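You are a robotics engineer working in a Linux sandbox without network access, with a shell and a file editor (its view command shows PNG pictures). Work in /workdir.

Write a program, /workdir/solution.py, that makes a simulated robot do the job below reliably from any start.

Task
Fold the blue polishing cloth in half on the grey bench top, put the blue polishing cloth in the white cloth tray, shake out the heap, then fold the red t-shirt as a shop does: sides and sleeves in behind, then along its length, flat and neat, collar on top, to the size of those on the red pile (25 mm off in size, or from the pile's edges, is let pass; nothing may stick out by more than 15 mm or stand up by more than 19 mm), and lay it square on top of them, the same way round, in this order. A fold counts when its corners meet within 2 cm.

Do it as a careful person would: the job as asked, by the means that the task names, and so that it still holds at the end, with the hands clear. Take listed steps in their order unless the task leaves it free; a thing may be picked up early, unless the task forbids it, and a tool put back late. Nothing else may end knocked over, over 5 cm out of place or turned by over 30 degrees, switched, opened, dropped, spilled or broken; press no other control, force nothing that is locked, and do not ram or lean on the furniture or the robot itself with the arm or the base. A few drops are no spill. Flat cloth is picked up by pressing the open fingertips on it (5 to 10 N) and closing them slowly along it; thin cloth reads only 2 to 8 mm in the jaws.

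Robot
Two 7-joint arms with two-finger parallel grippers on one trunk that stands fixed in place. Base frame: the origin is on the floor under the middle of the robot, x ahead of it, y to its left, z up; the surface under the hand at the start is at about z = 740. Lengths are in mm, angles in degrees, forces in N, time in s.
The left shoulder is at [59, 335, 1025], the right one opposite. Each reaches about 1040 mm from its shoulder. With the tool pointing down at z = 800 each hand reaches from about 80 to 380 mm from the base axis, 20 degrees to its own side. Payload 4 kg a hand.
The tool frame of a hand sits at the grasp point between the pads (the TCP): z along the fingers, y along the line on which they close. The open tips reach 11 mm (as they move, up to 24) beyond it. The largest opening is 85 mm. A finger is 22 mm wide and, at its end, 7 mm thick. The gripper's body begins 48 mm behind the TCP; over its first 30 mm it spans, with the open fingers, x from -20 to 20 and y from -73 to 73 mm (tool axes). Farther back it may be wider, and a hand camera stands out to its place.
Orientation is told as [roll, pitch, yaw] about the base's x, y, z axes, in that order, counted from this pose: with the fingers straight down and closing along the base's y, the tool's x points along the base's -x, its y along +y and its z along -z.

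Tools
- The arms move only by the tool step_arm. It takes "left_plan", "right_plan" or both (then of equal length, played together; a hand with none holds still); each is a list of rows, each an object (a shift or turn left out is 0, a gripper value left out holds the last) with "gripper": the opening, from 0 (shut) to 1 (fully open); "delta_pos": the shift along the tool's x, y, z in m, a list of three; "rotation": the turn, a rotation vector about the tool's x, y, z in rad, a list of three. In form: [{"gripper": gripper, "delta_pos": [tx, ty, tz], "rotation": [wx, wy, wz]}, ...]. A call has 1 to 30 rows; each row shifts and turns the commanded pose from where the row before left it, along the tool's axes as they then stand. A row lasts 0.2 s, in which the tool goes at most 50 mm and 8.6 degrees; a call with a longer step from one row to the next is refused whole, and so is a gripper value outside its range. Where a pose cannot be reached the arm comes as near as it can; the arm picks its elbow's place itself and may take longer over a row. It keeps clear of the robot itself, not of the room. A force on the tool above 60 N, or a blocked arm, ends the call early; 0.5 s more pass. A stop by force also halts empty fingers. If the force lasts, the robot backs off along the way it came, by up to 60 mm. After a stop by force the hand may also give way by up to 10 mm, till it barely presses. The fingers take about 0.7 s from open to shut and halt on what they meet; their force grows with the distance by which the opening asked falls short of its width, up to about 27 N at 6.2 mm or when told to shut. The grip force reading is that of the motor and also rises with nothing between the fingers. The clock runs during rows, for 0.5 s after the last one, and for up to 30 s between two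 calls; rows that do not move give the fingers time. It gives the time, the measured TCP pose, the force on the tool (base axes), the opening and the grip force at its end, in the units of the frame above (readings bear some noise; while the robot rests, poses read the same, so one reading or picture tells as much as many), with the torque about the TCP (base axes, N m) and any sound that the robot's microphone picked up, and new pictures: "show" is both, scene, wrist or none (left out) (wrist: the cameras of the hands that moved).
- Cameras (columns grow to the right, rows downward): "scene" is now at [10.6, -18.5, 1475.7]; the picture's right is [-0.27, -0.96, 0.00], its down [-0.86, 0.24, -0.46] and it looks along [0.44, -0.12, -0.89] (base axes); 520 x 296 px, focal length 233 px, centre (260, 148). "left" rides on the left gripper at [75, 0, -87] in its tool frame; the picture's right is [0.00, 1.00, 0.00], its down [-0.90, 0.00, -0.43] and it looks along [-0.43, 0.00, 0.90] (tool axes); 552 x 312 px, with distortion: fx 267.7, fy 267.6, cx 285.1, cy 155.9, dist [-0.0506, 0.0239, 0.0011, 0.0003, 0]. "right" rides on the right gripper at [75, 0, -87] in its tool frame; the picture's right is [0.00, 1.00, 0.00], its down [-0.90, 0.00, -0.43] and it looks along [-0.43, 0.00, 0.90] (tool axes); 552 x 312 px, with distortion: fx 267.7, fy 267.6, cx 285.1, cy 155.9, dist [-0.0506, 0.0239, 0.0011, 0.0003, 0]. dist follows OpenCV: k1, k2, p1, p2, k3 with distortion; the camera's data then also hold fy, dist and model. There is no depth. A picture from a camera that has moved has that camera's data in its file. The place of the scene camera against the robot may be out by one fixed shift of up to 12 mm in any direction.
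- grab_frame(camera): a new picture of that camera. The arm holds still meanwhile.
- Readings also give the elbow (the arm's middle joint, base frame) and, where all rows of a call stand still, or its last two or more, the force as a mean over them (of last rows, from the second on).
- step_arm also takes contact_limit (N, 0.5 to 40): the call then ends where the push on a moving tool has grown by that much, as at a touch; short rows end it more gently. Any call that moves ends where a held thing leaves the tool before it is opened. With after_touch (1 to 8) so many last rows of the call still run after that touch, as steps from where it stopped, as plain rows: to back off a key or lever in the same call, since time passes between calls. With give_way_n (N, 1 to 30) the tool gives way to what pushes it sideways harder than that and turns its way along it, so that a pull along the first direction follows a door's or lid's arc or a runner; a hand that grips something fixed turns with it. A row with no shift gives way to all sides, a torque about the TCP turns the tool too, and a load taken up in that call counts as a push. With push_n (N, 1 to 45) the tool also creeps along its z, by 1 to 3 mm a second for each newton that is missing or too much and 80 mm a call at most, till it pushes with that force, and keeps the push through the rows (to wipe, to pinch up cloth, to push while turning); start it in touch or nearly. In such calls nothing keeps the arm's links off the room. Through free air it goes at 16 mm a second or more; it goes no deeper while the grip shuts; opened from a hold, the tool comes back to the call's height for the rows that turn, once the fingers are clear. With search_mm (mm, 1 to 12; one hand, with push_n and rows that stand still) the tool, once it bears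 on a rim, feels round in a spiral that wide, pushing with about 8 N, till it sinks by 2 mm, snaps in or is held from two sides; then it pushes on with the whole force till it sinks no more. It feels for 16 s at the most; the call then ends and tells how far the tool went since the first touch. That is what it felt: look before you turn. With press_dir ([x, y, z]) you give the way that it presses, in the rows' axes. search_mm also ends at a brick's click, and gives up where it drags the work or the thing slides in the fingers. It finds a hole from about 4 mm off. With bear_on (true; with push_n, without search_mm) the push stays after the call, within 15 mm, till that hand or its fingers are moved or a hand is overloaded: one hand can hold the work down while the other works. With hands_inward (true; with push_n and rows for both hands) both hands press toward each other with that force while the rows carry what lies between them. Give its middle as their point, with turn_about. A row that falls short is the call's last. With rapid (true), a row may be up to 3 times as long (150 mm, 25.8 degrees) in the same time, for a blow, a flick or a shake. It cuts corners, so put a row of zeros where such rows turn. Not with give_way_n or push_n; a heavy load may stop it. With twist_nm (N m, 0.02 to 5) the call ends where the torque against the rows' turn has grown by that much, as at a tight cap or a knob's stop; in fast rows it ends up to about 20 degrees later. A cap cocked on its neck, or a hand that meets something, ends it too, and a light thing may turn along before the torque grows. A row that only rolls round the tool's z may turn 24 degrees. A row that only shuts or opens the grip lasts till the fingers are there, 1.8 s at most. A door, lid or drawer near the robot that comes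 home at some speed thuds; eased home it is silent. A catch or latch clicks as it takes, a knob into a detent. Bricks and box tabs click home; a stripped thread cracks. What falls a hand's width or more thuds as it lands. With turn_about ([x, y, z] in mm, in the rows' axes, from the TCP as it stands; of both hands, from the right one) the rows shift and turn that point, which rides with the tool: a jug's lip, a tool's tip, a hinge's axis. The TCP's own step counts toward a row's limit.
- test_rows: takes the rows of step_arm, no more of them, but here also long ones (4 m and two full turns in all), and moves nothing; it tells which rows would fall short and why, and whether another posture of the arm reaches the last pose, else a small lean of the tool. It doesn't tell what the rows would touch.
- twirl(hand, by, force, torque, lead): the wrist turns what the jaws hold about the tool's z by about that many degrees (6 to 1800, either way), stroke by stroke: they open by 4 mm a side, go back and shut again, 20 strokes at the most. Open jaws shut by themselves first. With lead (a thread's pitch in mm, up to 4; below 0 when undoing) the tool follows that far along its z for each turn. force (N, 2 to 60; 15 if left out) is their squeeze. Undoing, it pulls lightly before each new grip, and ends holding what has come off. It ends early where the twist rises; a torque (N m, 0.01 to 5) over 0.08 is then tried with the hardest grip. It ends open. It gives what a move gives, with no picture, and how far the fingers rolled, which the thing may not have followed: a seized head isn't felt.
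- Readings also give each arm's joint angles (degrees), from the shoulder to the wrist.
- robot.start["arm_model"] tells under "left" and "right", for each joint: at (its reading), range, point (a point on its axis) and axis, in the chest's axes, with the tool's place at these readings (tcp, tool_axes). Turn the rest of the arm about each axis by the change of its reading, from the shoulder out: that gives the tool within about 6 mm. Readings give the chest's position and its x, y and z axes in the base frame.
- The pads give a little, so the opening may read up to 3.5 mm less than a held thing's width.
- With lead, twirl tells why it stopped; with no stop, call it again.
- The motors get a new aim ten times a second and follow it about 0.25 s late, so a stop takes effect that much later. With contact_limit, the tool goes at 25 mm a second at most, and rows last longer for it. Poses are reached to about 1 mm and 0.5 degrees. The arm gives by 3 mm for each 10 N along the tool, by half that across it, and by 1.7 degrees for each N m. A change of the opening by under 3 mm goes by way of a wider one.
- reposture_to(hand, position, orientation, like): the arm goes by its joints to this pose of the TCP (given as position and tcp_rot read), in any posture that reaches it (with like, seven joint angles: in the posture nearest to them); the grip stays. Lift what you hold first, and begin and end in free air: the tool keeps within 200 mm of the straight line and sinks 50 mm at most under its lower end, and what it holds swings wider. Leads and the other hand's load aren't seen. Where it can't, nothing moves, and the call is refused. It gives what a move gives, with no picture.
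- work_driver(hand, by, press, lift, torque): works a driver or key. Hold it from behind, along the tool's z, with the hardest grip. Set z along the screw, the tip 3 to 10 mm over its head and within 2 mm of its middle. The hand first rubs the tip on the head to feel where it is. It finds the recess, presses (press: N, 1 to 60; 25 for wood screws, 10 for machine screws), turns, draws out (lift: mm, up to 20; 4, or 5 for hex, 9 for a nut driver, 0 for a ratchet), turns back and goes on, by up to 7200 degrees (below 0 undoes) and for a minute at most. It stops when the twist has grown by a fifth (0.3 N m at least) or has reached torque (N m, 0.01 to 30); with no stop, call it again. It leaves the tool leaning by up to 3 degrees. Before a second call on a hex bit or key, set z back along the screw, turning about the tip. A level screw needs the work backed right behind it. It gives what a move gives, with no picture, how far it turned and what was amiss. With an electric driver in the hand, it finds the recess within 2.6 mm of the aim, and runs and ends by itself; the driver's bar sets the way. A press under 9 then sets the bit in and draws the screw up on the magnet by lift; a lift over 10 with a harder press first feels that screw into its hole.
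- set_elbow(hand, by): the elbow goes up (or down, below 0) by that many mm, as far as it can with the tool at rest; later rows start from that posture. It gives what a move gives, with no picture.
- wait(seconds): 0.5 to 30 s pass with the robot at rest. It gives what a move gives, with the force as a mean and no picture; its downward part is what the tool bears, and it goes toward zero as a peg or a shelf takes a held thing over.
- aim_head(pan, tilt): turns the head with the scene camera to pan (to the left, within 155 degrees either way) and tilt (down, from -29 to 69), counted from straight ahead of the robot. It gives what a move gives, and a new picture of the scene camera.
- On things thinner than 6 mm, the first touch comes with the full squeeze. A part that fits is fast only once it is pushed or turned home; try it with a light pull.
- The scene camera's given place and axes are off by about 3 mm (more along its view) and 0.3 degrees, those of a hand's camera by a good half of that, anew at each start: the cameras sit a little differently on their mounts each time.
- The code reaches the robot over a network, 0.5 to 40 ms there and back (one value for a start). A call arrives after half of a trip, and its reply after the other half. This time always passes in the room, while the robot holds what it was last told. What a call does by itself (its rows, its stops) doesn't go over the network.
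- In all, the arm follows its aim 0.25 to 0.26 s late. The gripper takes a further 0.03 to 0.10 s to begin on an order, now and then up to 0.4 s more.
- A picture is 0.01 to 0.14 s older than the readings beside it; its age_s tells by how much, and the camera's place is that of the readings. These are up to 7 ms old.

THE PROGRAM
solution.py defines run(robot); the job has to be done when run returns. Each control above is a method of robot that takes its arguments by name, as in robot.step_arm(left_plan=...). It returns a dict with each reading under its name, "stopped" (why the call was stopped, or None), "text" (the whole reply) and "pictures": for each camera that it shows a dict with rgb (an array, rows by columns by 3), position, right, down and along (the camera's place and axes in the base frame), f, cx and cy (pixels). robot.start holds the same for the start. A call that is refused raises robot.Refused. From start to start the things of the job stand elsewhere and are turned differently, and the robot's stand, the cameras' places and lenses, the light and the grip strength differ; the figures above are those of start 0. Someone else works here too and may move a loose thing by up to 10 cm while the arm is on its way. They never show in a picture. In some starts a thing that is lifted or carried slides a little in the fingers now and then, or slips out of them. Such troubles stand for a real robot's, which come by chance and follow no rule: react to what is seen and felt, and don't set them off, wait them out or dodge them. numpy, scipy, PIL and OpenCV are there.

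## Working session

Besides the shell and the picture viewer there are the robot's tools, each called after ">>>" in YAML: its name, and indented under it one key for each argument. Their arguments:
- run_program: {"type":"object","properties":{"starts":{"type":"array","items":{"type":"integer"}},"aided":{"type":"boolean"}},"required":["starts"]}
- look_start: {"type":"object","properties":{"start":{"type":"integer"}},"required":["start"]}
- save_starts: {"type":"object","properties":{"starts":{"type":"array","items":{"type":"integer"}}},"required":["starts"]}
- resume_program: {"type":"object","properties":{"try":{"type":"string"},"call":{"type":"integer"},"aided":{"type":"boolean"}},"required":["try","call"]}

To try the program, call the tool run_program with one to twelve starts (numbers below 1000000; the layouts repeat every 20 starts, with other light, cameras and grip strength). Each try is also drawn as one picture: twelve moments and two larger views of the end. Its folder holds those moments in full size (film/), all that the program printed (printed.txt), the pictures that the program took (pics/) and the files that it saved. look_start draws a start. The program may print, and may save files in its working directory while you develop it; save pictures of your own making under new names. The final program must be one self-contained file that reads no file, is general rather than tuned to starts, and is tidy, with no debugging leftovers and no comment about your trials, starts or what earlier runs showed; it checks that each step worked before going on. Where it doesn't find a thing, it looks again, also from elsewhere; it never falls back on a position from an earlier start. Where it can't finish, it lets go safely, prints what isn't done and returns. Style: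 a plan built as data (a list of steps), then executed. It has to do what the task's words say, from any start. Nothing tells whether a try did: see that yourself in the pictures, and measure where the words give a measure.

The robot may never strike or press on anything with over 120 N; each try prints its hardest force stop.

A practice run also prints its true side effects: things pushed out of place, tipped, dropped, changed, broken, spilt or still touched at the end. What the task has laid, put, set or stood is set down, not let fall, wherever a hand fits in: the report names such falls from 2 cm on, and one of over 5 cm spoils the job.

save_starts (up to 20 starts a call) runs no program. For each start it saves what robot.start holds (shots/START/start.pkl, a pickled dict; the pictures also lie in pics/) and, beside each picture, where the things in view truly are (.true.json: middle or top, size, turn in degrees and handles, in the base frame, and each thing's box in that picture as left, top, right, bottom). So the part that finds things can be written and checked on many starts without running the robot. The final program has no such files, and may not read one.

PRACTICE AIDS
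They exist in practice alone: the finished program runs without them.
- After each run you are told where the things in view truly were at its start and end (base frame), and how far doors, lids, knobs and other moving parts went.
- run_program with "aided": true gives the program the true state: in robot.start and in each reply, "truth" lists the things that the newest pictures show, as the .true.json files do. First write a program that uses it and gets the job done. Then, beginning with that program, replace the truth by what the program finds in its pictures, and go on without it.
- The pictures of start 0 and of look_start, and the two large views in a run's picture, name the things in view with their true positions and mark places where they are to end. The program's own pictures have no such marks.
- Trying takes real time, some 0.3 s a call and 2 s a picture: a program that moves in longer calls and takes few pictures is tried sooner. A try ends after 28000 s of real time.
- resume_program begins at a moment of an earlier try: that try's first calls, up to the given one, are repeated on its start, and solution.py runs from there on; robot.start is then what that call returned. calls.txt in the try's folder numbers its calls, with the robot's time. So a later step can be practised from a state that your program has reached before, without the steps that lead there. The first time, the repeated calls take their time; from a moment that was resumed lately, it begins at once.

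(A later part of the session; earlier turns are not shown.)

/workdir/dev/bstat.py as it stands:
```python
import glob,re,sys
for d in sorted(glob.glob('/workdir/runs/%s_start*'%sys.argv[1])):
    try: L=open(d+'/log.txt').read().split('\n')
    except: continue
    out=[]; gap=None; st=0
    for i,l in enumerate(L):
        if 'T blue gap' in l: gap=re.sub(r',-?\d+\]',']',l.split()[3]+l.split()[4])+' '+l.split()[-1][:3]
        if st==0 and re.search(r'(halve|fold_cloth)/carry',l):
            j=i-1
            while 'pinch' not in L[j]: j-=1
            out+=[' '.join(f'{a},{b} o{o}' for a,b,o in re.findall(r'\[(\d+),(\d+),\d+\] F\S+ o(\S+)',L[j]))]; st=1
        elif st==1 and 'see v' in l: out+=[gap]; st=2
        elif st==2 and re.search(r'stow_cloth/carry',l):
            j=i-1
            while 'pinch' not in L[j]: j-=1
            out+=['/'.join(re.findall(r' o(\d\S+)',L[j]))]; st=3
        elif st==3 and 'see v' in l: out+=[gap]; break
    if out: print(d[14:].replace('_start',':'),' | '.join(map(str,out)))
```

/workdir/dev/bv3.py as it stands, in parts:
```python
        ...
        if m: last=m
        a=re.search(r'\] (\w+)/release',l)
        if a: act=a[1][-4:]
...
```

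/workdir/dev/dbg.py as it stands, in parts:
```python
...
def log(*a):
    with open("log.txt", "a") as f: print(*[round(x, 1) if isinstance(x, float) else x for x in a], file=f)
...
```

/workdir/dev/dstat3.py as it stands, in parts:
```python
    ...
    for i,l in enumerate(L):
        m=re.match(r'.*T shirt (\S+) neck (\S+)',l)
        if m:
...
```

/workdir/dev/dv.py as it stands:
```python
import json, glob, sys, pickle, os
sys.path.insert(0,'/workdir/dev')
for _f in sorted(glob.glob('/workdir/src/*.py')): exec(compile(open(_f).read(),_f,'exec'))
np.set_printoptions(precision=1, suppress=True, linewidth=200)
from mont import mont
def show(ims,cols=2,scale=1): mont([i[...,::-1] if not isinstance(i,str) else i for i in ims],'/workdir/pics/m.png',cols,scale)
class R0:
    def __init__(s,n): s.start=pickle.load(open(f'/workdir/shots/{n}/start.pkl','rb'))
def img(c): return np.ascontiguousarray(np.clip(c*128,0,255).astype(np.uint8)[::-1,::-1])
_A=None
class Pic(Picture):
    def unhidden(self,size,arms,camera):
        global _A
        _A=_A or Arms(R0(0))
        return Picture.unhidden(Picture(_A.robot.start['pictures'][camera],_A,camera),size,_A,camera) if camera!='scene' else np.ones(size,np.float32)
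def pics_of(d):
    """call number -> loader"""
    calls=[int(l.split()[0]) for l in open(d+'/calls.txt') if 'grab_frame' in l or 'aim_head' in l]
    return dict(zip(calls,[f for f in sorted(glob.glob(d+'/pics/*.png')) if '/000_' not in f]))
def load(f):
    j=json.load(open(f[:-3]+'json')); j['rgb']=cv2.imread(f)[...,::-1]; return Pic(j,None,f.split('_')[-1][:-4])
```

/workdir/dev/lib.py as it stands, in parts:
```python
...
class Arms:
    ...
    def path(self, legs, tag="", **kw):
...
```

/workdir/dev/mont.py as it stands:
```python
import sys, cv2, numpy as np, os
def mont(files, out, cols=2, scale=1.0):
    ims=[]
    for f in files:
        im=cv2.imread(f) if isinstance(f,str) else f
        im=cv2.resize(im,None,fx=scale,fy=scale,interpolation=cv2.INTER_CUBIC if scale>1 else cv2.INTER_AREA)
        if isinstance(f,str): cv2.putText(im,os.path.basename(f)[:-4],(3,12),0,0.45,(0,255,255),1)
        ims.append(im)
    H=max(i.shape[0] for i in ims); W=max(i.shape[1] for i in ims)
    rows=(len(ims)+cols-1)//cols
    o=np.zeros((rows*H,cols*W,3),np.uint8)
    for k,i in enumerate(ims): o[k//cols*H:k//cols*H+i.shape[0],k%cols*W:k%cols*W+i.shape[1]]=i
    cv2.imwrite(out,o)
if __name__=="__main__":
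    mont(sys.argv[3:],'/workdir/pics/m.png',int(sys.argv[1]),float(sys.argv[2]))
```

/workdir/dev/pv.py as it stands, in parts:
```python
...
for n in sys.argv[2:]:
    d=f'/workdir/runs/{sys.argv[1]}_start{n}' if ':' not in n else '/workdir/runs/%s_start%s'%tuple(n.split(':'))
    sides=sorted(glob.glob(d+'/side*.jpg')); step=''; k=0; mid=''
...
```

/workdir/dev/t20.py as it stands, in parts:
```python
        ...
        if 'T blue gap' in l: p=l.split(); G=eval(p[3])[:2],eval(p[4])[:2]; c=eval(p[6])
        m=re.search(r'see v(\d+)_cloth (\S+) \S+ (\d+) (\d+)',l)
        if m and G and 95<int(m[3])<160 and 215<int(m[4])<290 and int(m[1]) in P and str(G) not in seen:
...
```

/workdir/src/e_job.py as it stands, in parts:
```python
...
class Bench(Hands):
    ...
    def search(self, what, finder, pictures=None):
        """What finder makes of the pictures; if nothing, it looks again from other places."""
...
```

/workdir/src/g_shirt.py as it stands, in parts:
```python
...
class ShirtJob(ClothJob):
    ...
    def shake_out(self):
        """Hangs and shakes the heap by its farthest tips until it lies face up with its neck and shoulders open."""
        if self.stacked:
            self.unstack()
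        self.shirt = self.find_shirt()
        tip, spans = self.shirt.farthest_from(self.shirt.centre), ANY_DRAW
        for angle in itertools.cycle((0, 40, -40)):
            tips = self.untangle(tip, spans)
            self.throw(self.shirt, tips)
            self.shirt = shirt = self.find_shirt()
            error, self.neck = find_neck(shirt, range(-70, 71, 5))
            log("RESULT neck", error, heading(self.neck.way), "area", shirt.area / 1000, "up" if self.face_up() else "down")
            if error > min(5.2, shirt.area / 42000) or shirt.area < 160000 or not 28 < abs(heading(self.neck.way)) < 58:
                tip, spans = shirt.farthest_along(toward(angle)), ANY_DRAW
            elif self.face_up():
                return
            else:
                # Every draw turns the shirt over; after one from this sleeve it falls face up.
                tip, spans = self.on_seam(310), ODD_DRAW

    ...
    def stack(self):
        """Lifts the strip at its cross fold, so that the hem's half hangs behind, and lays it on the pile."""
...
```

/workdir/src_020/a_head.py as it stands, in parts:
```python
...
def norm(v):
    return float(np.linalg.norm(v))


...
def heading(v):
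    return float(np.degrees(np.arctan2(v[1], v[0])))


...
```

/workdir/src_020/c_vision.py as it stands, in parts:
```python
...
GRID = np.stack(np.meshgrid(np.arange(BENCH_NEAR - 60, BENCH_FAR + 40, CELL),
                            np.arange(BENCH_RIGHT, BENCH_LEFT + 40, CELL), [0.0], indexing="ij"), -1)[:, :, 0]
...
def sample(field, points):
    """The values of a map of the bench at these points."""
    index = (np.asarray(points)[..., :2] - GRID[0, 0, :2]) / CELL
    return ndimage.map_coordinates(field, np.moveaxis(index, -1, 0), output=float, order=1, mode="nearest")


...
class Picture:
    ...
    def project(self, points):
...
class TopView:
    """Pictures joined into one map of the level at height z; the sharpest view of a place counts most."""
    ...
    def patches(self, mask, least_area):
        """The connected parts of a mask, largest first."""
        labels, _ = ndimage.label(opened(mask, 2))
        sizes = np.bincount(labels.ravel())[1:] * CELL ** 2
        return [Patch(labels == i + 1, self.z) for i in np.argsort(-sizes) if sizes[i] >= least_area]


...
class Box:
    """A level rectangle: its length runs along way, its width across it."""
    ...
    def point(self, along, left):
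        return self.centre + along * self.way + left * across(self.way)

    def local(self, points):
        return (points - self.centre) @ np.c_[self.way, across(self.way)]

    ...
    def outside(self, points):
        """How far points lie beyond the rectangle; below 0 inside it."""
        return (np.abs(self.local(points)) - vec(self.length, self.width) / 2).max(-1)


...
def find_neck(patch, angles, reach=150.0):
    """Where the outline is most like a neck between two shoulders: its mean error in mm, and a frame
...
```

```bash
cd /workdir; for r in 017 018 019 020 021; do python dev/bstat.py $r; done | cut -c1-110; cat > dev/bv6.py <<'E'
"""first view after the halve: bv6.py run:start ..."""
import sys,re,cv2,numpy as np
from dv import *
ims=[]
for a in sys.argv[1:]:
    d='/workdir/runs/%s_start%s'%tuple(a.split(':')); f=0
    for l in open(d+'/log.txt'):
        if '/release' in l: f=1
        m=re.search(r'see v(\d+)_cloth',l)
        if f and m: break
    P=pics_of(d); k=max(c for c in P if c<=int(m[1])); pic=load(P[k])
    x,y=np.meshgrid(np.arange(880,690,-.7),np.arange(330,10,-.7),indexing='ij')
    im=np.clip(cv2.remap(pic.colour,pic.project(np.stack([x,y,0*x+742],-1)),None,cv2.INTER_CUBIC)*190,0,255).astype(np.uint8)[...,::-1].copy()
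    cv2.putText(im,a,(2,12),0,.5,(0,0,255)); ims.append(im)
mont(ims,'/workdir/pics/m.png',4)
E
cd dev; python bv6.py 021:126 021:120 021:121 021:122 021:127 021:130 021:131 018:93 020:110 020:113 020:117 020:118
```

```text
017:72 721,392 o2.3 714,178 o2.0 | [-5,9][-1,9] 765
017:73 723,393 o2.3 717,180 o2.1 | [3,2][0,-1] 761
017:74 723,394 o2.5 720,178 o2.1 | [5,1][1,1] 760
017:75 724,392 o2.2 717,178 o2.0 | [3,2][1,1] 761
017:76 725,389 o2.7 718,174 o2.1 | [5,3][1,1] 761
017:77 724,390 o2.5 717,175 o2.0 | [1,3][3,0] 761
017:78 723,395 o2.4 717,178 o1.7 | [5,0][-2,0] 760
017:79 724,392 o2.4 718,176 o1.9 | [5,1][-1,0] 761
017:80 723,393 o2.4 718,177 o2.1 | [5,0][2,-1] 761
017:81 721,391 o2.0 716,178 o1.7 | [-32,16][-3,17] 759
017:82 724,391 o2.4 719,176 o2.1 | [4,2][-2,-1] 760
018:84 725,393 o2.3 719,178 o1.8 | [4,2][1,1] 762 | 2.2/2.0 | [5,4][4,1] 764
018:85 724,396 o2.7 720,179 o2.2 | [5,2][-2,-2] 760 | 1.8/1.8 | [6,3][1,-1] 762
018:86 722,393 o2.0 715,178 o2.0 | [2,1][-2,-2] 762 | 2.3/2.5 | [5,1][0,-1] 763
018:87 722,388 o2.4 717,175 o1.8 | [5,0][0,-1] 761 | 2.0/2.0 | [6,1][3,-3] 764
018:88 726,390 o2.1 720,177 o2.0 | [4,6][2,-1] 760 | 2.0/2.6 | [5,12][21,12] 762
018:89 724,390 o2.3 720,176 o2.4 | [3,2][-3,-2] 761 | 1.8/2.1 | [6,2][0,-1] 764
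018:90 724,391 o2.5 720,177 o2.2 | [4,5][4,-1] 761 | 1.8/2.7 | [9,4][5,1] 760
018:91 722,392 o2.5 718,174 o2.2 | [4,1][0,0] 762 | 2.2/2.5 | [4,5][9,4] 764
018:92 725,393 o2.6 719,179 o6.5 | [5,2][-1,1] 760 | 2.3/2.2 | [6,4][2,1] 763
018:93 729,393 o3.6 719,179 o4.0 | [-34,11][-2,13] 766 | 3.9/4.1 | [-33,19][1,17] 759
018:94 723,391 o2.5 719,177 o2.2 | [2,2][-2,-3] 760 | 2.1/2.0 | [4,3][1,-2] 763
018:95 726,394 o2.7 718,180 o2.1 | [5,3][1,0] 761 | 2.3/2.0 | [7,2][4,0] 762
019:100 725,394 o2.6 719,177 o1.7 | [4,1][-1,1] 762 | 2.2/1.9 | [6,5][4,1] 764
019:101 723,392 o2.5 717,177 o2.5 | [4,1][-2,0] 762 | 2.3/1.9 | [6,1][-1,-1] 763
019:102 722,393 o2.5 716,176 o2.2 | [5,-1][-2,-2] 762 | 2.1/1.9 | [8,-1][0,-2] 764
019:103 724,393 o2.2 719,177 o2.1 | [5,0][0,-1] 760 | 1.8/2.3 | [7,1][0,0] 761
019:104 723,393 o2.3 720,176 o2.2 | [5,0][-2,-2] 758 | 1.7/1.9 | [7,2][1,-1] 764
019:105 723,392 o2.3 716,176 o1.8 | [6,0][-1,-1] 761 | 2.0/2.2 | [7,3][7,2] 761
019:106 721,393 o2.5 718,177 o1.9 | [4,1][0,1] 760 | 2.3/2.4 | [7,2][2,1] 764
019:107 722,392 o2.3 715,175 o2.0 | [4,0][1,-1] 761 | 2.3/1.7 | [8,0][0,-2] 762
019:96 723,392 o2.5 716,176 o2.0 | [4,-1][0,-2] 762 | 1.9/2.0 | [6,1][1,0] 761
019:97 723,393 o2.8 717,179 o1.9 | [5,0][-1,-2] 760 | 2.1/2.3 | [8,2][2,-1] 761
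019:98 720,390 o2.5 718,179 o1.8 | [2,0][-2,-2] 758 | 2.1/2.3 | [5,-2][-3,-3] 766
019:99 724,391 o2.4 719,177 o2.1 | [4,1][0,2] 763 | 2.5/2.8 | [6,3][1,1] 762
020:108 722,393 o2.7 718,176 o2.0 | [3,2][1,1] 762 | 1.7/1.6 | [8,1][2,0] 763
020:109 722,393 o2.2 714,176 o2.1 | [4,1][2,0] 760 | 1.9/2.2 | [6,1][2,0] 761
020:110 723,394 o2.3 719,176 o1.9 | [4,8][-5,8] 759
020:111 723,392 o2.4 720,176 o2.0 | [2,2][1,2] 761 | 2.4/1.8 | [6,3][1,0] 764
020:112 722,392 o2.5 720,177 o2.1 | [3,2][1,2] 761 | 1.8/2.0 | [4,4][3,2] 763
020:113 722,391 o2.3 717,177 o2.0 | [3,8][3,7] 760 | 2.3/7.8 | [4,9][3,7] 766
020:114 722,393 o2.5 716,176 o1.8 | [4,0][-2,0] 763 | 2.4/2.4 | [4,2][0,1] 764
020:115 722,392 o2.4 718,177 o2.0 | [6,-1][3,-1] 756 | 2.1/2.1 | [6,2][1,-1] 760
020:116 724,392 o2.4 717,178 o1.9 | [5,-2][-4,-2] 762 | 2.2/2.2 | [7,0][-1,-2] 763
020:117 722,392 o2.5 717,178 o2.4 | [-11,11][-2,9] 773
020:118 721,390 o2.1 716,176 o2.2 | [-21,8][2,9] 767 | 4.9/2.2 | [6,2][3,2] 760
020:119 725,394 o2.1 718,176 o1.7 | [5,0][-1,-1] 756 | 2.1/1.9 | [7,1][1,-1] 764
021:120 722,390 o2.4 713,178 o1.9 | [3,1][-2,1] 760 | 2.3/1.9 | [5,4][2,3] 761
021:121 722,394 o2.4 717,177 o2.2 | [4,0][-1,0] 760 | 2.0/1.8 | [9,0][-1,-2] 762
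021:122 722,391 o2.6 720,176 o2.1 | [4,1][-3,-1] 762 | 2.0/1.8 | [6,1][0,-1] 763
021:123 722,397 o2.5 718,178 o2.0 | [5,1][-2,-2] 759 | 1.9/2.0 | [7,1][0,-2] 764
021:124 723,392 o3.0 717,176 o2.4 | [3,1][-1,0] 762 | 2.1/3.3 | [7,2][-1,-2] 764
021:125 722,392 o2.2 719,178 o2.2 | [4,1][0,0] 762 | 1.8/2.1 | [6,4][6,3] 762
021:126 723,394 o2.2 715,178 o2.1 | [5,1][-1,0] 761 | 2.6/2.1 | [6,3][2,1] 764
021:127 720,391 o2.0 717,177 o2.1 | [-33,16][-3,16] 765 | 2.8/2.5 | [-16,14][0,14] 766
021:128 724,394 o2.4 716,178 o2.0 | [4,1][0,-1] 761 | 2.3/1.9 | [4,2][2,0] 760
021:129 723,394 o2.3 719,176 o2.1 | [5,0][-3,-2] 760 | 2.0/1.9 | [6,1][0,-1] 763
021:130 721,394 o2.4 716,176 o1.9 | [-22,19][0,18] 762 | 3.7/2.3 | [-12,18][3,17] 766
021:131 721,394 o2.1 716,178 o2.0 | [-20,13][1,12] 767 | 1.9/2.4 | [-29,20][4,18] 759
```

View /workdir/pics/m.png

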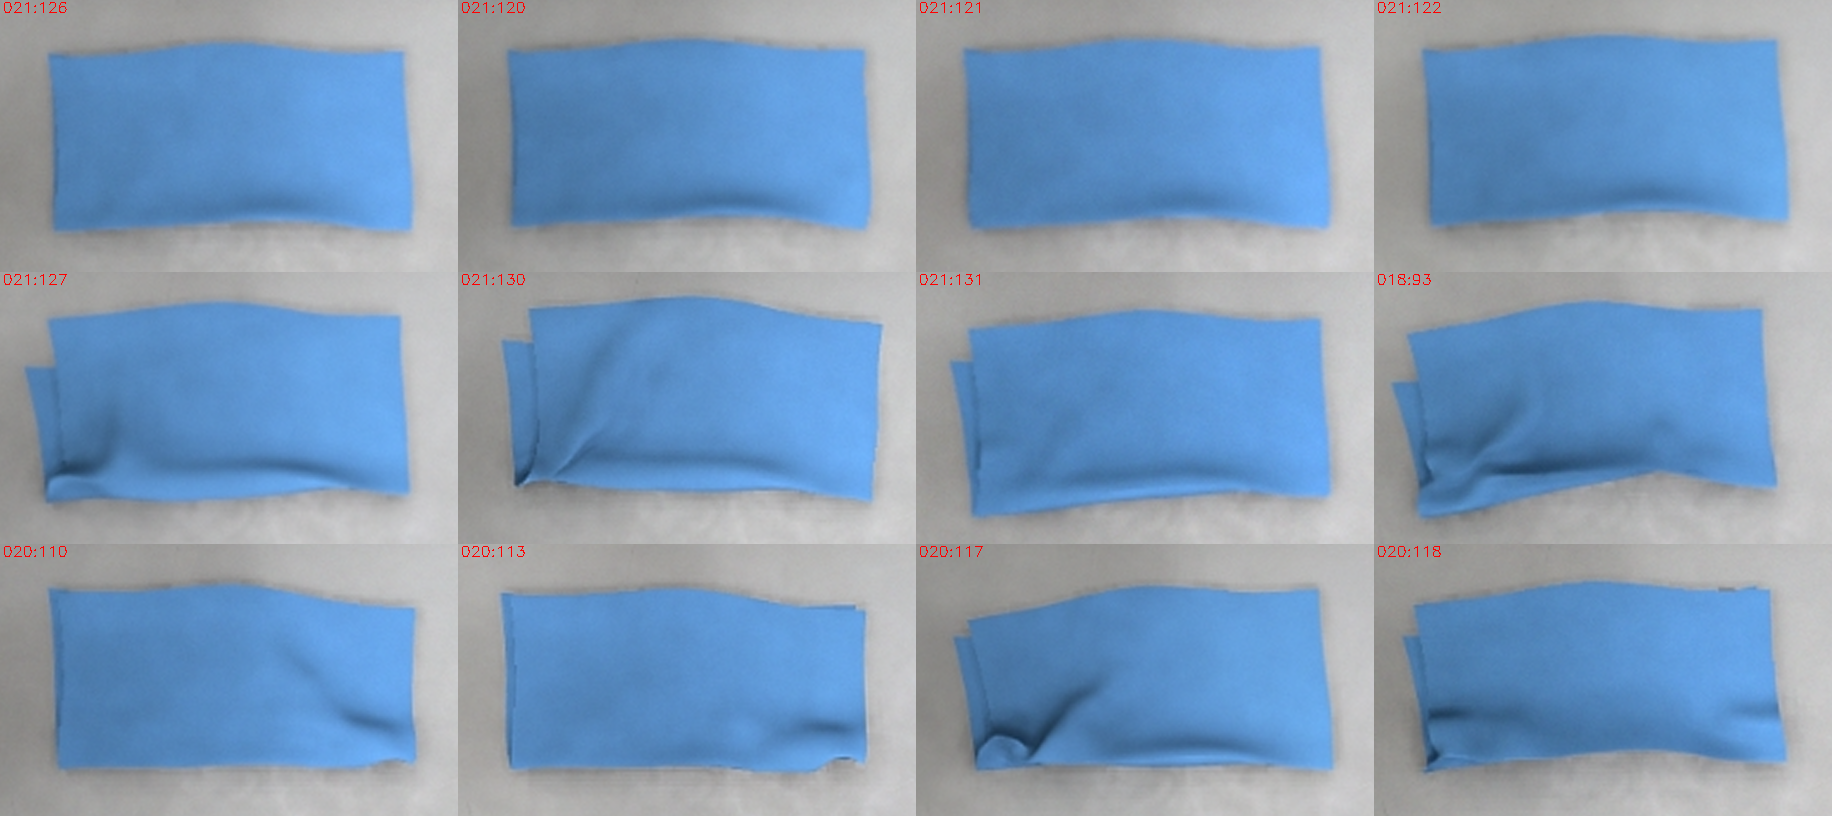

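```bash
cd /workdir; cat dev/t20.py dev/t21.py
```

```text
from dv import *
import re
rows=[]
for d in sorted(glob.glob('/workdir/runs/01[2-9]_start*')+glob.glob('/workdir/runs/02*_start*')):
    if not os.path.exists(d+'/log.txt'): continue
    P=pics_of(d); G=None; seen=set()
    for l in open(d+'/log.txt'):
        if 'T blue gap' in l: p=l.split(); G=eval(p[3])[:2],eval(p[4])[:2]; c=eval(p[6])
        m=re.search(r'see v(\d+)_cloth (\S+) \S+ (\d+) (\d+)',l)
        if m and G and 95<int(m[3])<160 and 215<int(m[4])<290 and int(m[1]) in P and str(G) not in seen:
            seen.add(str(G)); j=Bench.__new__(Bench); j.search=lambda w,f,p:f(p)
            k=j.find_cloth([load(P[int(m[1])])],eval(m[2])[2])
            if k is None: continue
            rows.append((max(map(norm,G)),d,int(m[1]),G,k.edge,k.box(),k.area))
pickle.dump([(g,d,v,G,e,(b.centre,b.way,b.length,b.width),a) for g,d,v,G,e,b,a in rows],open('/tmp/folds.pkl','wb'))
from dv import *
rows=sorted(pickle.load(open('/tmp/folds.pkl','rb')),key=lambda r:r[0]); F=[]
for g,d,v,G,e,b,a in rows:
    b=Box(*b); L=b.local(e); o=b.outside(e)
    f=[b.length,b.width,np.ptp(L[L[:,0]>25,1]),o.max(),-o.min(),a/312.5]; F.append(f)
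    old=abs(f[0]-125)<11 and abs(f[1]-250)<12 and f[2]<260 and max(f[3:5])<12
    if g>13 and g<70 or not old and g<70: print(d[14:].replace('_start',':'),v,round(g),str(G).replace(' ',''),*np.round(f).astype(int),'OK' if old else '')
F=np.array(F); g=np.array([r[0] for r in rows]); print((g<13).sum(),F[g<13].min(0),F[g<13].max(0)); print(sorted(F[g>70][:,3:5].max(1).round().tolist())[:20])
```

```bash
cd /workdir/dev; timeout 560 python t20.py; cat > t22.py <<'E'
from dv import *
rows=sorted(pickle.load(open('/tmp/folds.pkl','rb')),key=lambda r:r[0]); F=[]
for g,d,v,G,e,b,a in rows:
    b=Box(*b); L=b.local(e); o=b.outside(e)
    notch=[norm(L[np.argmax(L@(1,0.4*s))]-L[np.argmax(L@(0.4,s))]) for s in (1,-1)]
    f=[b.length,b.width,np.ptp(L[L[:,0]>0,1]),o.max(),-o.min(),max(notch)]; F.append(f)
    ok=abs(f[0]-125)<15 and abs(f[1]-250)<16 and f[2]<263 and f[3]<16 and f[4]<24 and f[5]<19
    if g<70 and (g>13 or not ok or f[5]>12): print(d[14:].replace('_start',':'),v,round(g),str(G).replace(' ',''),*np.round(f).astype(int),'OK' if ok else '')
F=np.array(F); g=np.array([r[0] for r in rows]); print((g<13).sum(),F[g<13].min(0),F[g<13].max(0))
E
python t22.py
```

```text
013:22 45 8 ([8,0],[-1,-3]) 98 248 247 15 7 3 
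012:12 33 9 ([2,9],[5,8]) 124 254 256 4 13 14 OK
017:72 17 10 ([-5,9],[-1,9]) 122 252 254 5 7 14 OK
013:27 46 11 ([-1,4],[10,4]) 121 250 250 4 7 14 OK
014:37 34 11 ([-5,5],[10,-5]) 106 235 243 10 16 7 
013:30 55 12 ([5,6],[10,6]) 123 253 254 4 7 13 OK
014:40 47 12 ([5,7],[11,5]) 122 251 252 3 7 13 OK
012:16 33 13 ([2,11],[4,12]) 124 257 258 4 11 13 OK
013:25 72 13 ([2,13],[-2,12]) 117 250 258 5 20 3 OK
012:15 79 13 ([5,7],[12,6]) 122 250 250 5 8 16 OK
012:8 55 13 ([5,6],[12,6]) 123 253 254 3 8 17 OK
013:25 60 14 ([3,10],[8,11]) 119 250 256 4 8 20 
013:31 21 14 ([2,9],[11,8]) 122 251 255 4 8 16 OK
015:52 110 14 ([13,5],[8,-7]) 117 243 247 6 11 3 OK
015:46 52 14 ([11,9],[-1,7]) 118 251 253 7 10 3 OK
012:11 33 15 ([3,11],[11,10]) 125 257 259 4 10 20 
020:117 33 16 ([-11,11],[-2,9]) 121 251 258 7 15 21 
016:70 24 16 ([-7,10],[-13,9]) 129 258 260 5 10 16 OK
015:54 27 17 ([-9,14],[2,13]) 122 256 260 5 10 20 
012:10 50 17 ([1,14],[-8,15]) 120 253 258 4 11 3 OK
015:55 52 17 ([4,8],[15,8]) 122 249 252 3 8 19 OK
016:70 50 17 ([-15,8],[-1,5]) 127 238 250 7 15 7 OK
014:36 43 17 ([17,-1],[2,0]) 122 247 249 4 5 3 OK
015:46 30 17 ([-13,11],[-4,11]) 123 253 258 7 8 24 
017:72 42 17 ([6,16],[-1,7]) 121 251 255 6 13 3 OK
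013:29 74 17 ([4,6],[17,3]) 121 250 253 3 7 6 OK
014:43 47 17 ([17,3],[2,-2]) 123 226 227 12 26 20 
015:45 51 18 ([3,10],[14,11]) 122 253 255 2 10 18 OK
014:39 46 18 ([7,6],[6,17]) 121 243 252 9 23 19 OK
014:39 57 18 ([5,7],[6,17]) 121 243 239 11 13 21 
014:32 47 18 ([4,8],[17,7]) 124 251 254 3 5 3 OK
017:79 26 19 ([19,-2],[-2,-5]) 124 248 251 4 5 9 OK
013:27 60 20 ([3,10],[17,10]) 122 254 257 3 10 20 
013:25 44 21 ([4,8],[20,6]) 122 250 253 2 8 3 OK
013:24 76 21 ([12,10],[21,0]) 122 249 253 4 8 3 OK
015:54 49 21 ([-7,17],[11,18]) 118 255 260 6 10 22 
014:34 50 21 ([20,-7],[-2,-8]) 122 246 252 6 5 24 
021:127 58 21 ([-16,14],[0,14]) 123 253 260 8 12 26 
014:43 88 21 ([2,-8],[4,-21]) 123 254 256 2 15 6 OK
021:130 55 22 ([-12,18],[3,17]) 124 256 260 6 13 24 
015:48 312 22 ([5,8],[21,6]) 124 251 255 3 7 3 OK
020:118 65 22 ([-20,9],[3,9]) 119 251 256 7 6 25 
017:74 25 22 ([18,13],[4,13]) 114 255 260 6 9 25 
020:118 37 22 ([-21,8],[2,9]) 118 251 257 8 6 29 
013:25 81 23 ([-5,22],[9,17]) 116 251 257 5 14 14 OK
015:48 52 23 ([4,8],[22,7]) 123 250 254 3 6 3 OK
017:73 50 24 ([-23,6],[-1,-4]) 111 244 245 5 11 7 OK
021:131 36 24 ([-20,13],[1,12]) 130 254 258 5 10 30 
016:71 21 24 ([3,-2],[-24,-1]) 122 245 246 5 13 7 OK
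013:20 53 24 ([1,5],[-16,18]) 122 252 255 5 12 3 OK
018:88 259 24 ([4,11],[22,10]) 123 252 256 4 10 28 
018:88 52 24 ([5,12],[21,12]) 123 252 257 3 10 26 
012:16 55 25 ([2,19],[18,17]) 121 254 260 4 15 27 
015:50 53 25 ([24,-7],[-2,-7]) 122 248 254 7 5 7 OK
013:22 76 25 ([-20,15],[22,12]) 112 242 258 12 12 28 
013:31 42 25 ([0,13],[21,14]) 123 254 259 3 13 30 
016:68 43 25 ([3,7],[25,5]) 122 244 252 6 5 3 OK
021:131 60 26 ([-22,14],[3,12]) 130 254 258 5 9 29 
014:35 22 28 ([4,7],[-27,7]) 121 250 250 4 13 3 OK
017:75 30 28 ([-4,11],[26,11]) 119 245 252 5 19 6 OK
013:21 65 29 ([7,1],[-29,0]) 123 247 246 4 5 3 OK
021:130 30 29 ([-22,19],[0,18]) 129 255 264 7 13 31 
014:39 21 29 ([-28,9],[4,10]) 121 250 252 5 11 16 OK
017:72 53 30 ([3,30],[2,4]) 119 250 251 7 12 3 OK
020:110 104 30 ([27,14],[-22,10]) 121 252 251 12 13 17 OK
014:41 23 31 ([-4,20],[24,19]) 120 256 264 5 16 33 
017:79 40 31 ([-7,-6],[30,-7]) 112 245 251 8 7 23 
013:21 46 31 ([3,1],[-31,0]) 121 249 247 3 6 6 OK
012:11 57 31 ([4,17],[27,16]) 124 256 263 7 14 33 
016:71 44 32 ([0,-4],[-32,-1]) 118 236 242 5 15 6 OK
015:52 28 33 ([-26,20],[0,20]) 129 258 265 7 14 36 
014:39 80 34 ([1,7],[11,32]) 117 238 247 7 15 36 
015:51 32 34 ([-30,16],[-2,17]) 129 255 263 9 13 37 
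013:31 56 35 ([2,16],[31,16]) 124 253 262 8 12 38 
021:131 77 35 ([-29,20],[4,18]) 131 254 260 6 13 36 
014:37 23 36 ([-35,7],[-4,9]) 128 245 253 8 15 6 OK
018:93 27 36 ([-34,11],[-2,13]) 127 251 260 9 11 6 OK
017:81 16 36 ([-32,16],[-3,17]) 133 254 261 7 12 39 
017:73 39 36 ([0,15],[33,14]) 97 246 251 3 11 11 
021:127 32 37 ([-33,16],[-3,16]) 131 255 264 9 13 44 
012:12 54 37 ([1,20],[33,17]) 121 254 260 4 14 38 
016:62 24 38 ([-36,11],[-4,13]) 123 248 257 8 8 3 OK
017:80 41 38 ([7,20],[32,20]) 122 257 264 10 16 41 
013:31 100 38 ([-2,-7],[-38,-1]) 109 219 218 11 32 123 
018:93 49 38 ([-33,19],[1,17]) 134 253 262 8 13 39 
017:80 53 41 ([21,17],[37,17]) 126 256 262 7 14 3 OK
013:23 59 43 ([-41,0],[-43,-5]) 109 246 248 5 8 3 
013:23 78 44 ([-22,21],[39,21]) 119 241 260 15 16 46 
017:74 34 45 ([29,17],[42,16]) 132 256 260 4 14 6 OK
016:62 46 45 ([-45,0],[-29,5]) 129 228 240 12 20 3 
017:73 62 46 ([-44,12],[-22,5]) 126 246 249 4 12 7 OK
014:43 61 46 ([31,34],[-28,37]) 119 246 255 11 25 48 
017:78 42 49 ([48,-8],[-2,-12]) 124 247 253 7 5 3 OK
014:43 129 49 ([19,18],[-34,35]) 124 224 244 12 29 36 
013:22 64 50 ([-23,-44],[-39,31]) 115 238 249 8 29 84 
014:37 46 54 ([-44,32],[23,21]) 125 239 258 15 14 62 
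014:39 93 55 ([-54,-9],[4,39]) 110 233 240 9 15 3 
013:31 125 57 ([15,4],[-39,41]) 116 219 232 9 27 67 
014:43 100 57 ([0,-14],[42,-38]) 98 224 243 25 17 109 
018:93 74 59 ([-54,-23],[4,30]) 136 223 236 14 21 6 
014:39 103 59 ([-56,-20],[4,40]) 110 222 234 11 16 6 
015:51 44 60 ([-25,55],[-49,29]) 101 236 247 17 27 81 
013:24 90 61 ([-7,36],[49,36]) 122 263 277 12 24 64 
017:80 65 62 ([23,23],[56,26]) 134 257 266 7 19 7 
013:23 43 64 ([-32,-5],[-63,-8]) 111 246 253 7 13 3 OK
013:31 112 65 ([-37,-6],[-59,27]) 114 222 225 6 23 64 
017:74 43 66 ([33,27],[62,23]) 136 256 264 11 15 3 
201 [ 98.  235.1 243.3   1.8   3.6   2.8] [126.5 256.5 258.   15.2  17.6  14.4]
```

```bash
cd /workdir/dev; cat > t22.py <<'E'
from dv import *
rows=sorted(pickle.load(open('/tmp/folds.pkl','rb')),key=lambda r:r[0])
for k,n in ((0.4,23),(0.25,23),(0.2,23),(0.25,25)):
  R=[]
  for g,d,v,G,e,b,a in rows:
    b=Box(*b); L=b.local(e); o=b.outside(e)
    notch=max(norm(L[np.argmax(L@(1,0.4*s))]-L[np.argmax(L@(k,s))]) for s in (1,-1))
    R.append((g,abs(b.length-124)<11 and abs(b.width-250)<13 and o.max()<15 and -o.min()<20 and notch<n))
  R=np.array(R); print(k,n,[f"{a}-{b}: {int(R[(R[:,0]>=a)&(R[:,0]<b),1].sum())}/{((R[:,0]>=a)&(R[:,0]<b)).sum()}" for a,b in ((0,13),(13,20),(20,30),(30,70),(70,999))])
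E
python t22.py; cat > t23.py <<'E'
from dv import *
import re
rows=[]
for d in sorted(glob.glob('/workdir/runs/01[2-9]_start*')+glob.glob('/workdir/runs/020_start*')):
    if not os.path.exists(d+'/log.txt'): continue
    P=pics_of(d)
    for l in open(d+'/log.txt'):
        m=re.match(r'.*T shirt (\S+) neck (\S+)',l)
        if m: C=np.array(eval(m[1])+[eval(m[2])],float)
        m=re.search(r'see v(\d+)_shirt',l)
        if m: v=int(m[1])
        if l.startswith('RESULT neck'):
            try: e=float(l.split()[2])
            except: continue
            if e>6.2: continue
            view=TopView([load(P[k]) for k in (v-2,v-1,v) if k in P],744)
            sh=view.patches(view.red&(GRID[...,1]>-345),12000)[0]
            e,neck=find_neck(sh,range(-70,71,5))
            loc=neck.local(C); up=loc[2,1]<loc[3,1]
            chest=Box(neck.point(-230,0),neck.way,260,300)
            pr=((view.light>1.15)&sh.mask&(chest.outside(GRID)<0)).sum()*4
            a,b=np.meshgrid(np.arange(20,-130,-1.),np.arange(110,-110,-1.),indexing='ij')
            pts=neck.point(a[...,None],b[...,None])
            im=np.stack([sample(view.colour[...,c],pts) for c in range(3)],-1)
            rows.append((d[14:].replace('_start',':'),v,e,heading(neck.way),up,pr,norm(loc[4]-(-23,0)),im))
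pickle.dump(rows,open('/tmp/faces.pkl','wb'))
E
timeout 500 python t23.py; cat > t24.py <<'E'
from dv import *
rows=[r for r in pickle.load(open('/tmp/faces.pkl','rb'))]
print(len(rows),'wrong neck',[(r[0],round(r[2],1),round(r[3])) for r in rows if r[6]>40])
rows=sorted([r for r in rows if r[6]<=40],key=lambda r:(r[4],r[5])); ims=[]
for r in rows:
    im=np.clip(r[7]*230,0,255).astype(np.uint8)[...,::-1].copy(); cv2.putText(im,f"{r[0]} {'U' if r[4] else 'D'} p{r[5]} e{r[2]:.1f} {r[3]:.0f}",(2,145),0,.4,(0,255,255)); ims.append(im)
mont(ims,'/workdir/pics/m.png',9)
E
python t24.py
```

```text
0.4 23 ['0-13: 197/201', '13-20: 22/25', '20-30: 15/30', '30-70: 11/44', '70-999: 5/233']
0.25 23 ['0-13: 197/201', '13-20: 21/25', '20-30: 11/30', '30-70: 6/44', '70-999: 5/233']
0.2 23 ['0-13: 197/201', '13-20: 21/25', '20-30: 10/30', '30-70: 5/44', '70-999: 4/233']
0.25 25 ['0-13: 197/201', '13-20: 23/25', '20-30: 14/30', '30-70: 6/44', '70-999: 5/233']
114 wrong neck [('012:11', np.float64(6.5), -14), ('012:12', np.float64(5.0), -12), ('012:12', np.float64(6.8), 45), ('012:17', np.float64(6.6), -54), ('012:17', np.float64(5.1), 24), ('015:46', np.float64(4.7), 37), ('015:48', np.float64(4.8), 17), ('015:55', np.float64(5.2), 23), ('018:87', np.float64(6.4), 31), ('019:100', np.float64(4.2), -23), ('019:102', np.float64(4.9), 32), ('019:105', np.float64(5.2), 23), ('019:98', np.float64(5.1), -23), ('020:111', np.float64(4.6), -50), ('020:113', np.float64(5.6), -38), ('020:116', np.float64(6.1), -29)]
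```

View /workdir/pics/m.png

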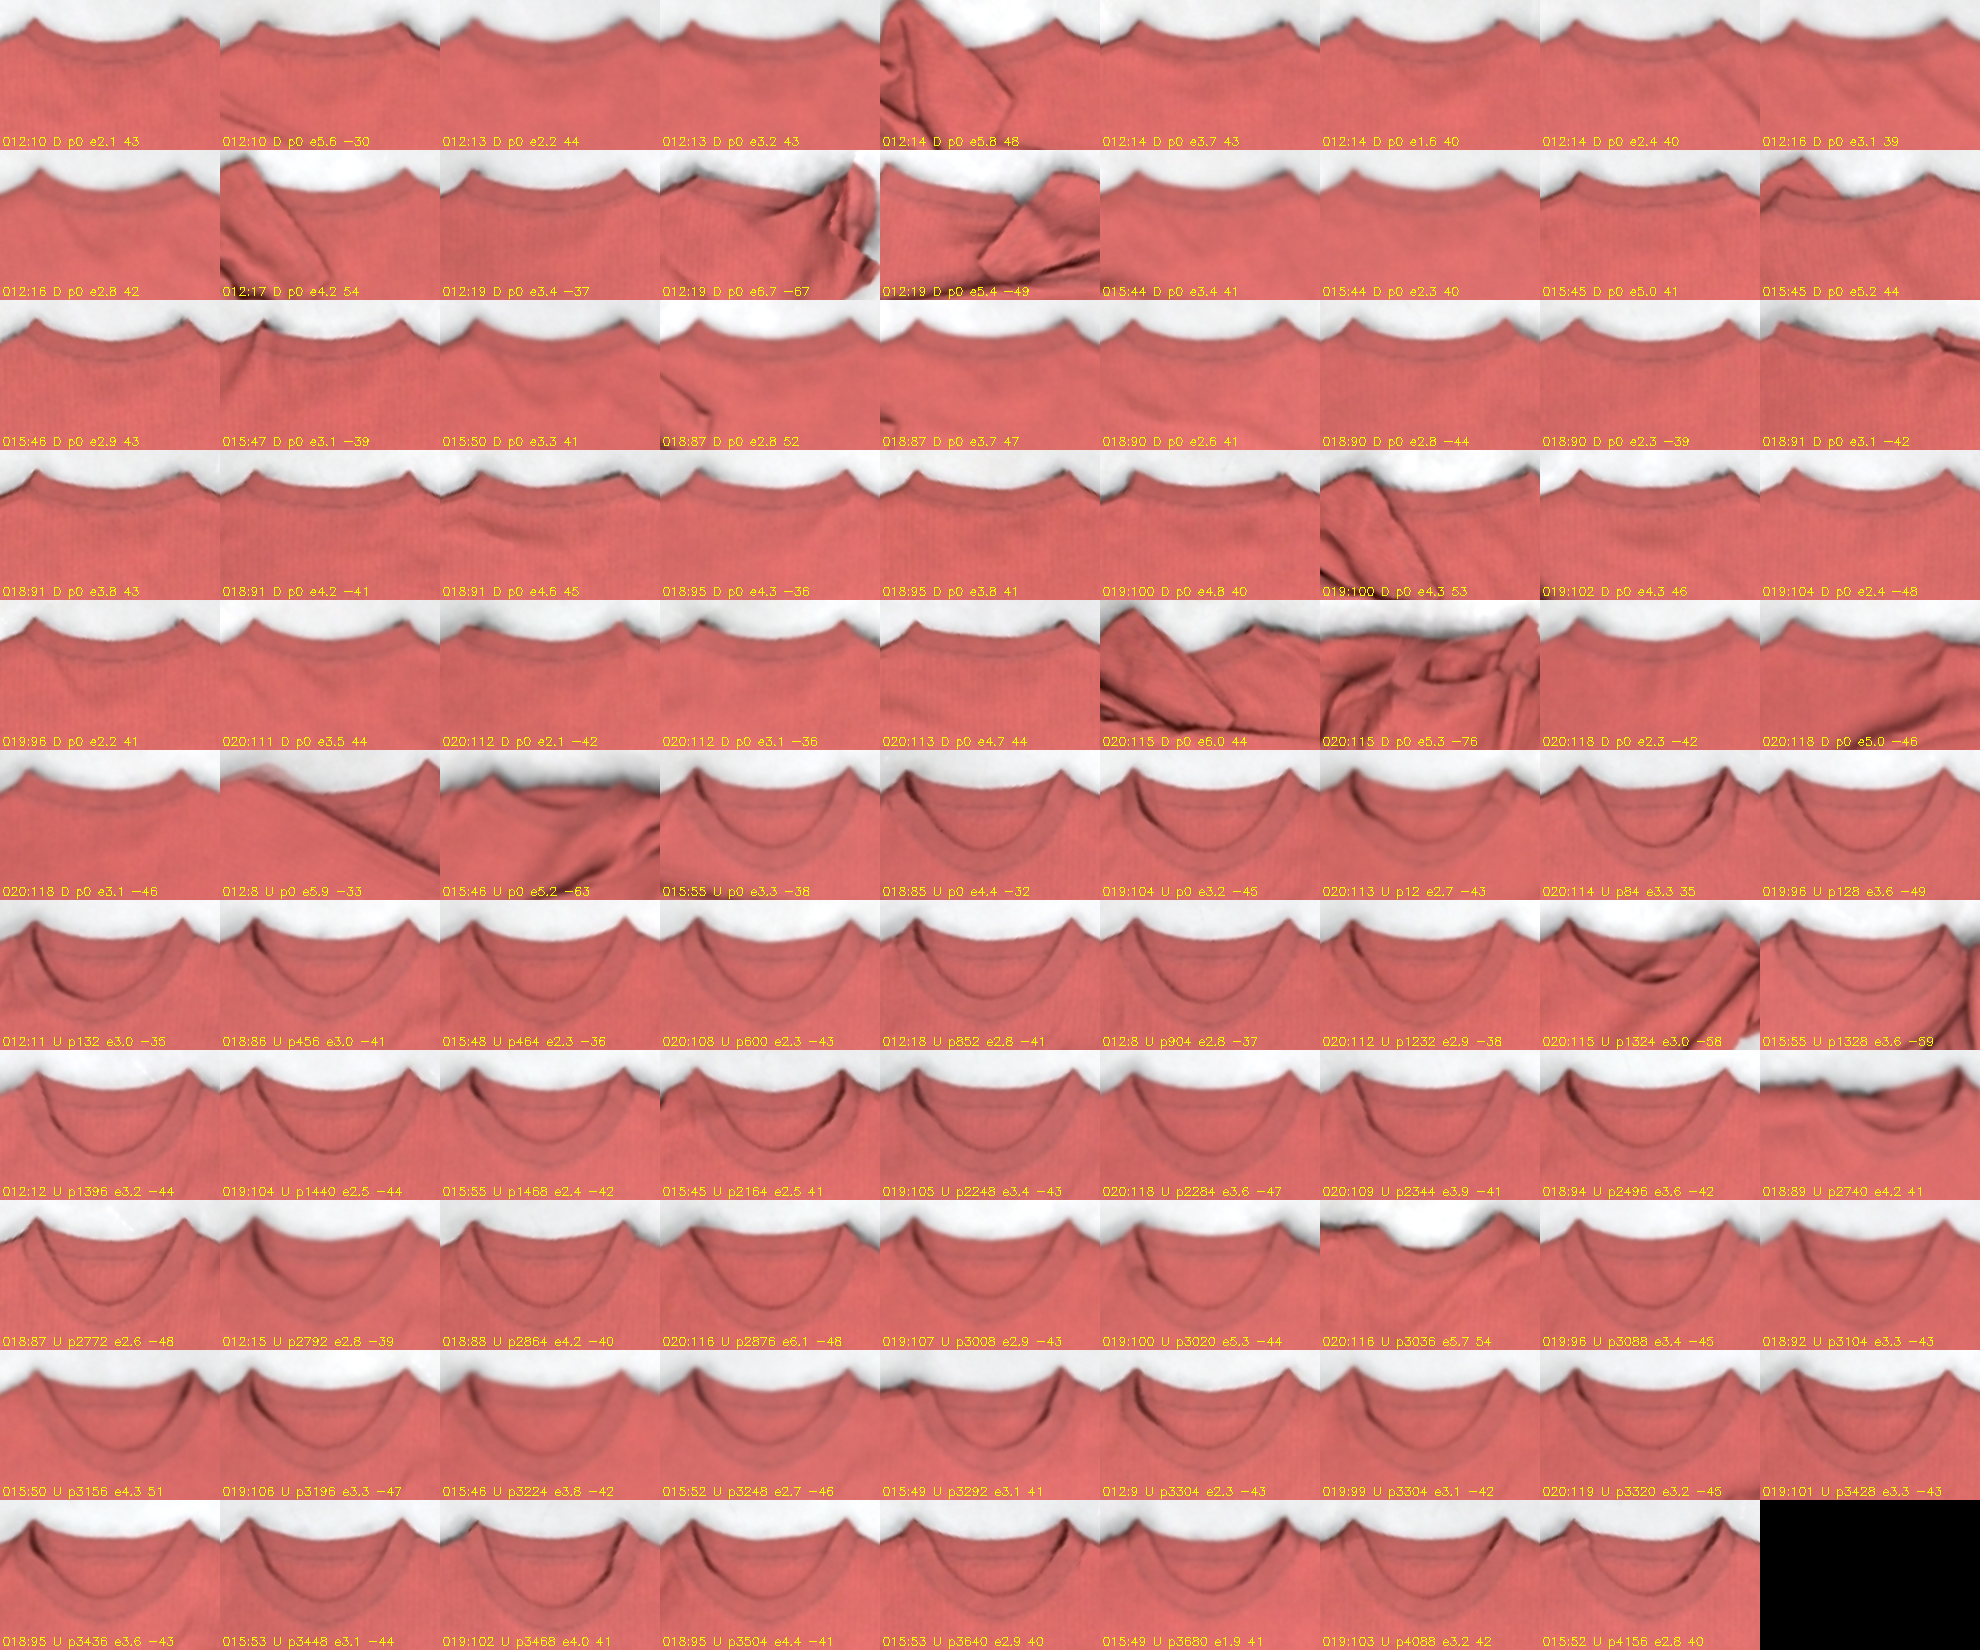

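```bash
cd /workdir/dev; cat > t25.py <<'E'
from dv import *
rows=[r for r in pickle.load(open('/tmp/faces.pkl','rb')) if r[6]<40]; S={True:[],False:[]}
for r in rows:
    red=r[7][::2,::2,0]; dark=ndimage.grey_closing(red,5)/red-1
    side=np.arange(-44,45,4.); best=0
    for depth in range(62,96,2):
        for shift in range(-12,13,3):
            a=-depth*(1-np.abs(side/68)**2.4); b=side+shift
            best=max(best,np.percentile(ndimage.map_coordinates(dark,[(20-a)/2,(110-b)/2],order=1),25))
    S[bool(r[4])].append(int(best*1000))
for k in S: print(k,sorted(S[k]))
E
python t25.py
```

```text
True [2, 2, 6, 10, 30, 35, 39, 40, 42, 47, 48, 51, 51, 52, 54, 55, 56, 56, 57, 57, 57, 57, 58, 58, 58, 59, 59, 60, 61, 62, 62, 64, 65, 65, 65, 66, 67, 68, 70, 71, 75, 79, 79, 79, 80, 81, 83, 88, 90, 96, 109, 112]
False [0, 1, 1, 1, 1, 2, 2, 2, 2, 2, 2, 2, 3, 3, 3, 3, 3, 3, 3, 3, 3, 4, 4, 4, 4, 4, 4, 4, 5, 5, 5, 5, 5, 5, 5, 5, 6, 6, 6, 6, 6, 6, 6, 7, 8, 73]
```

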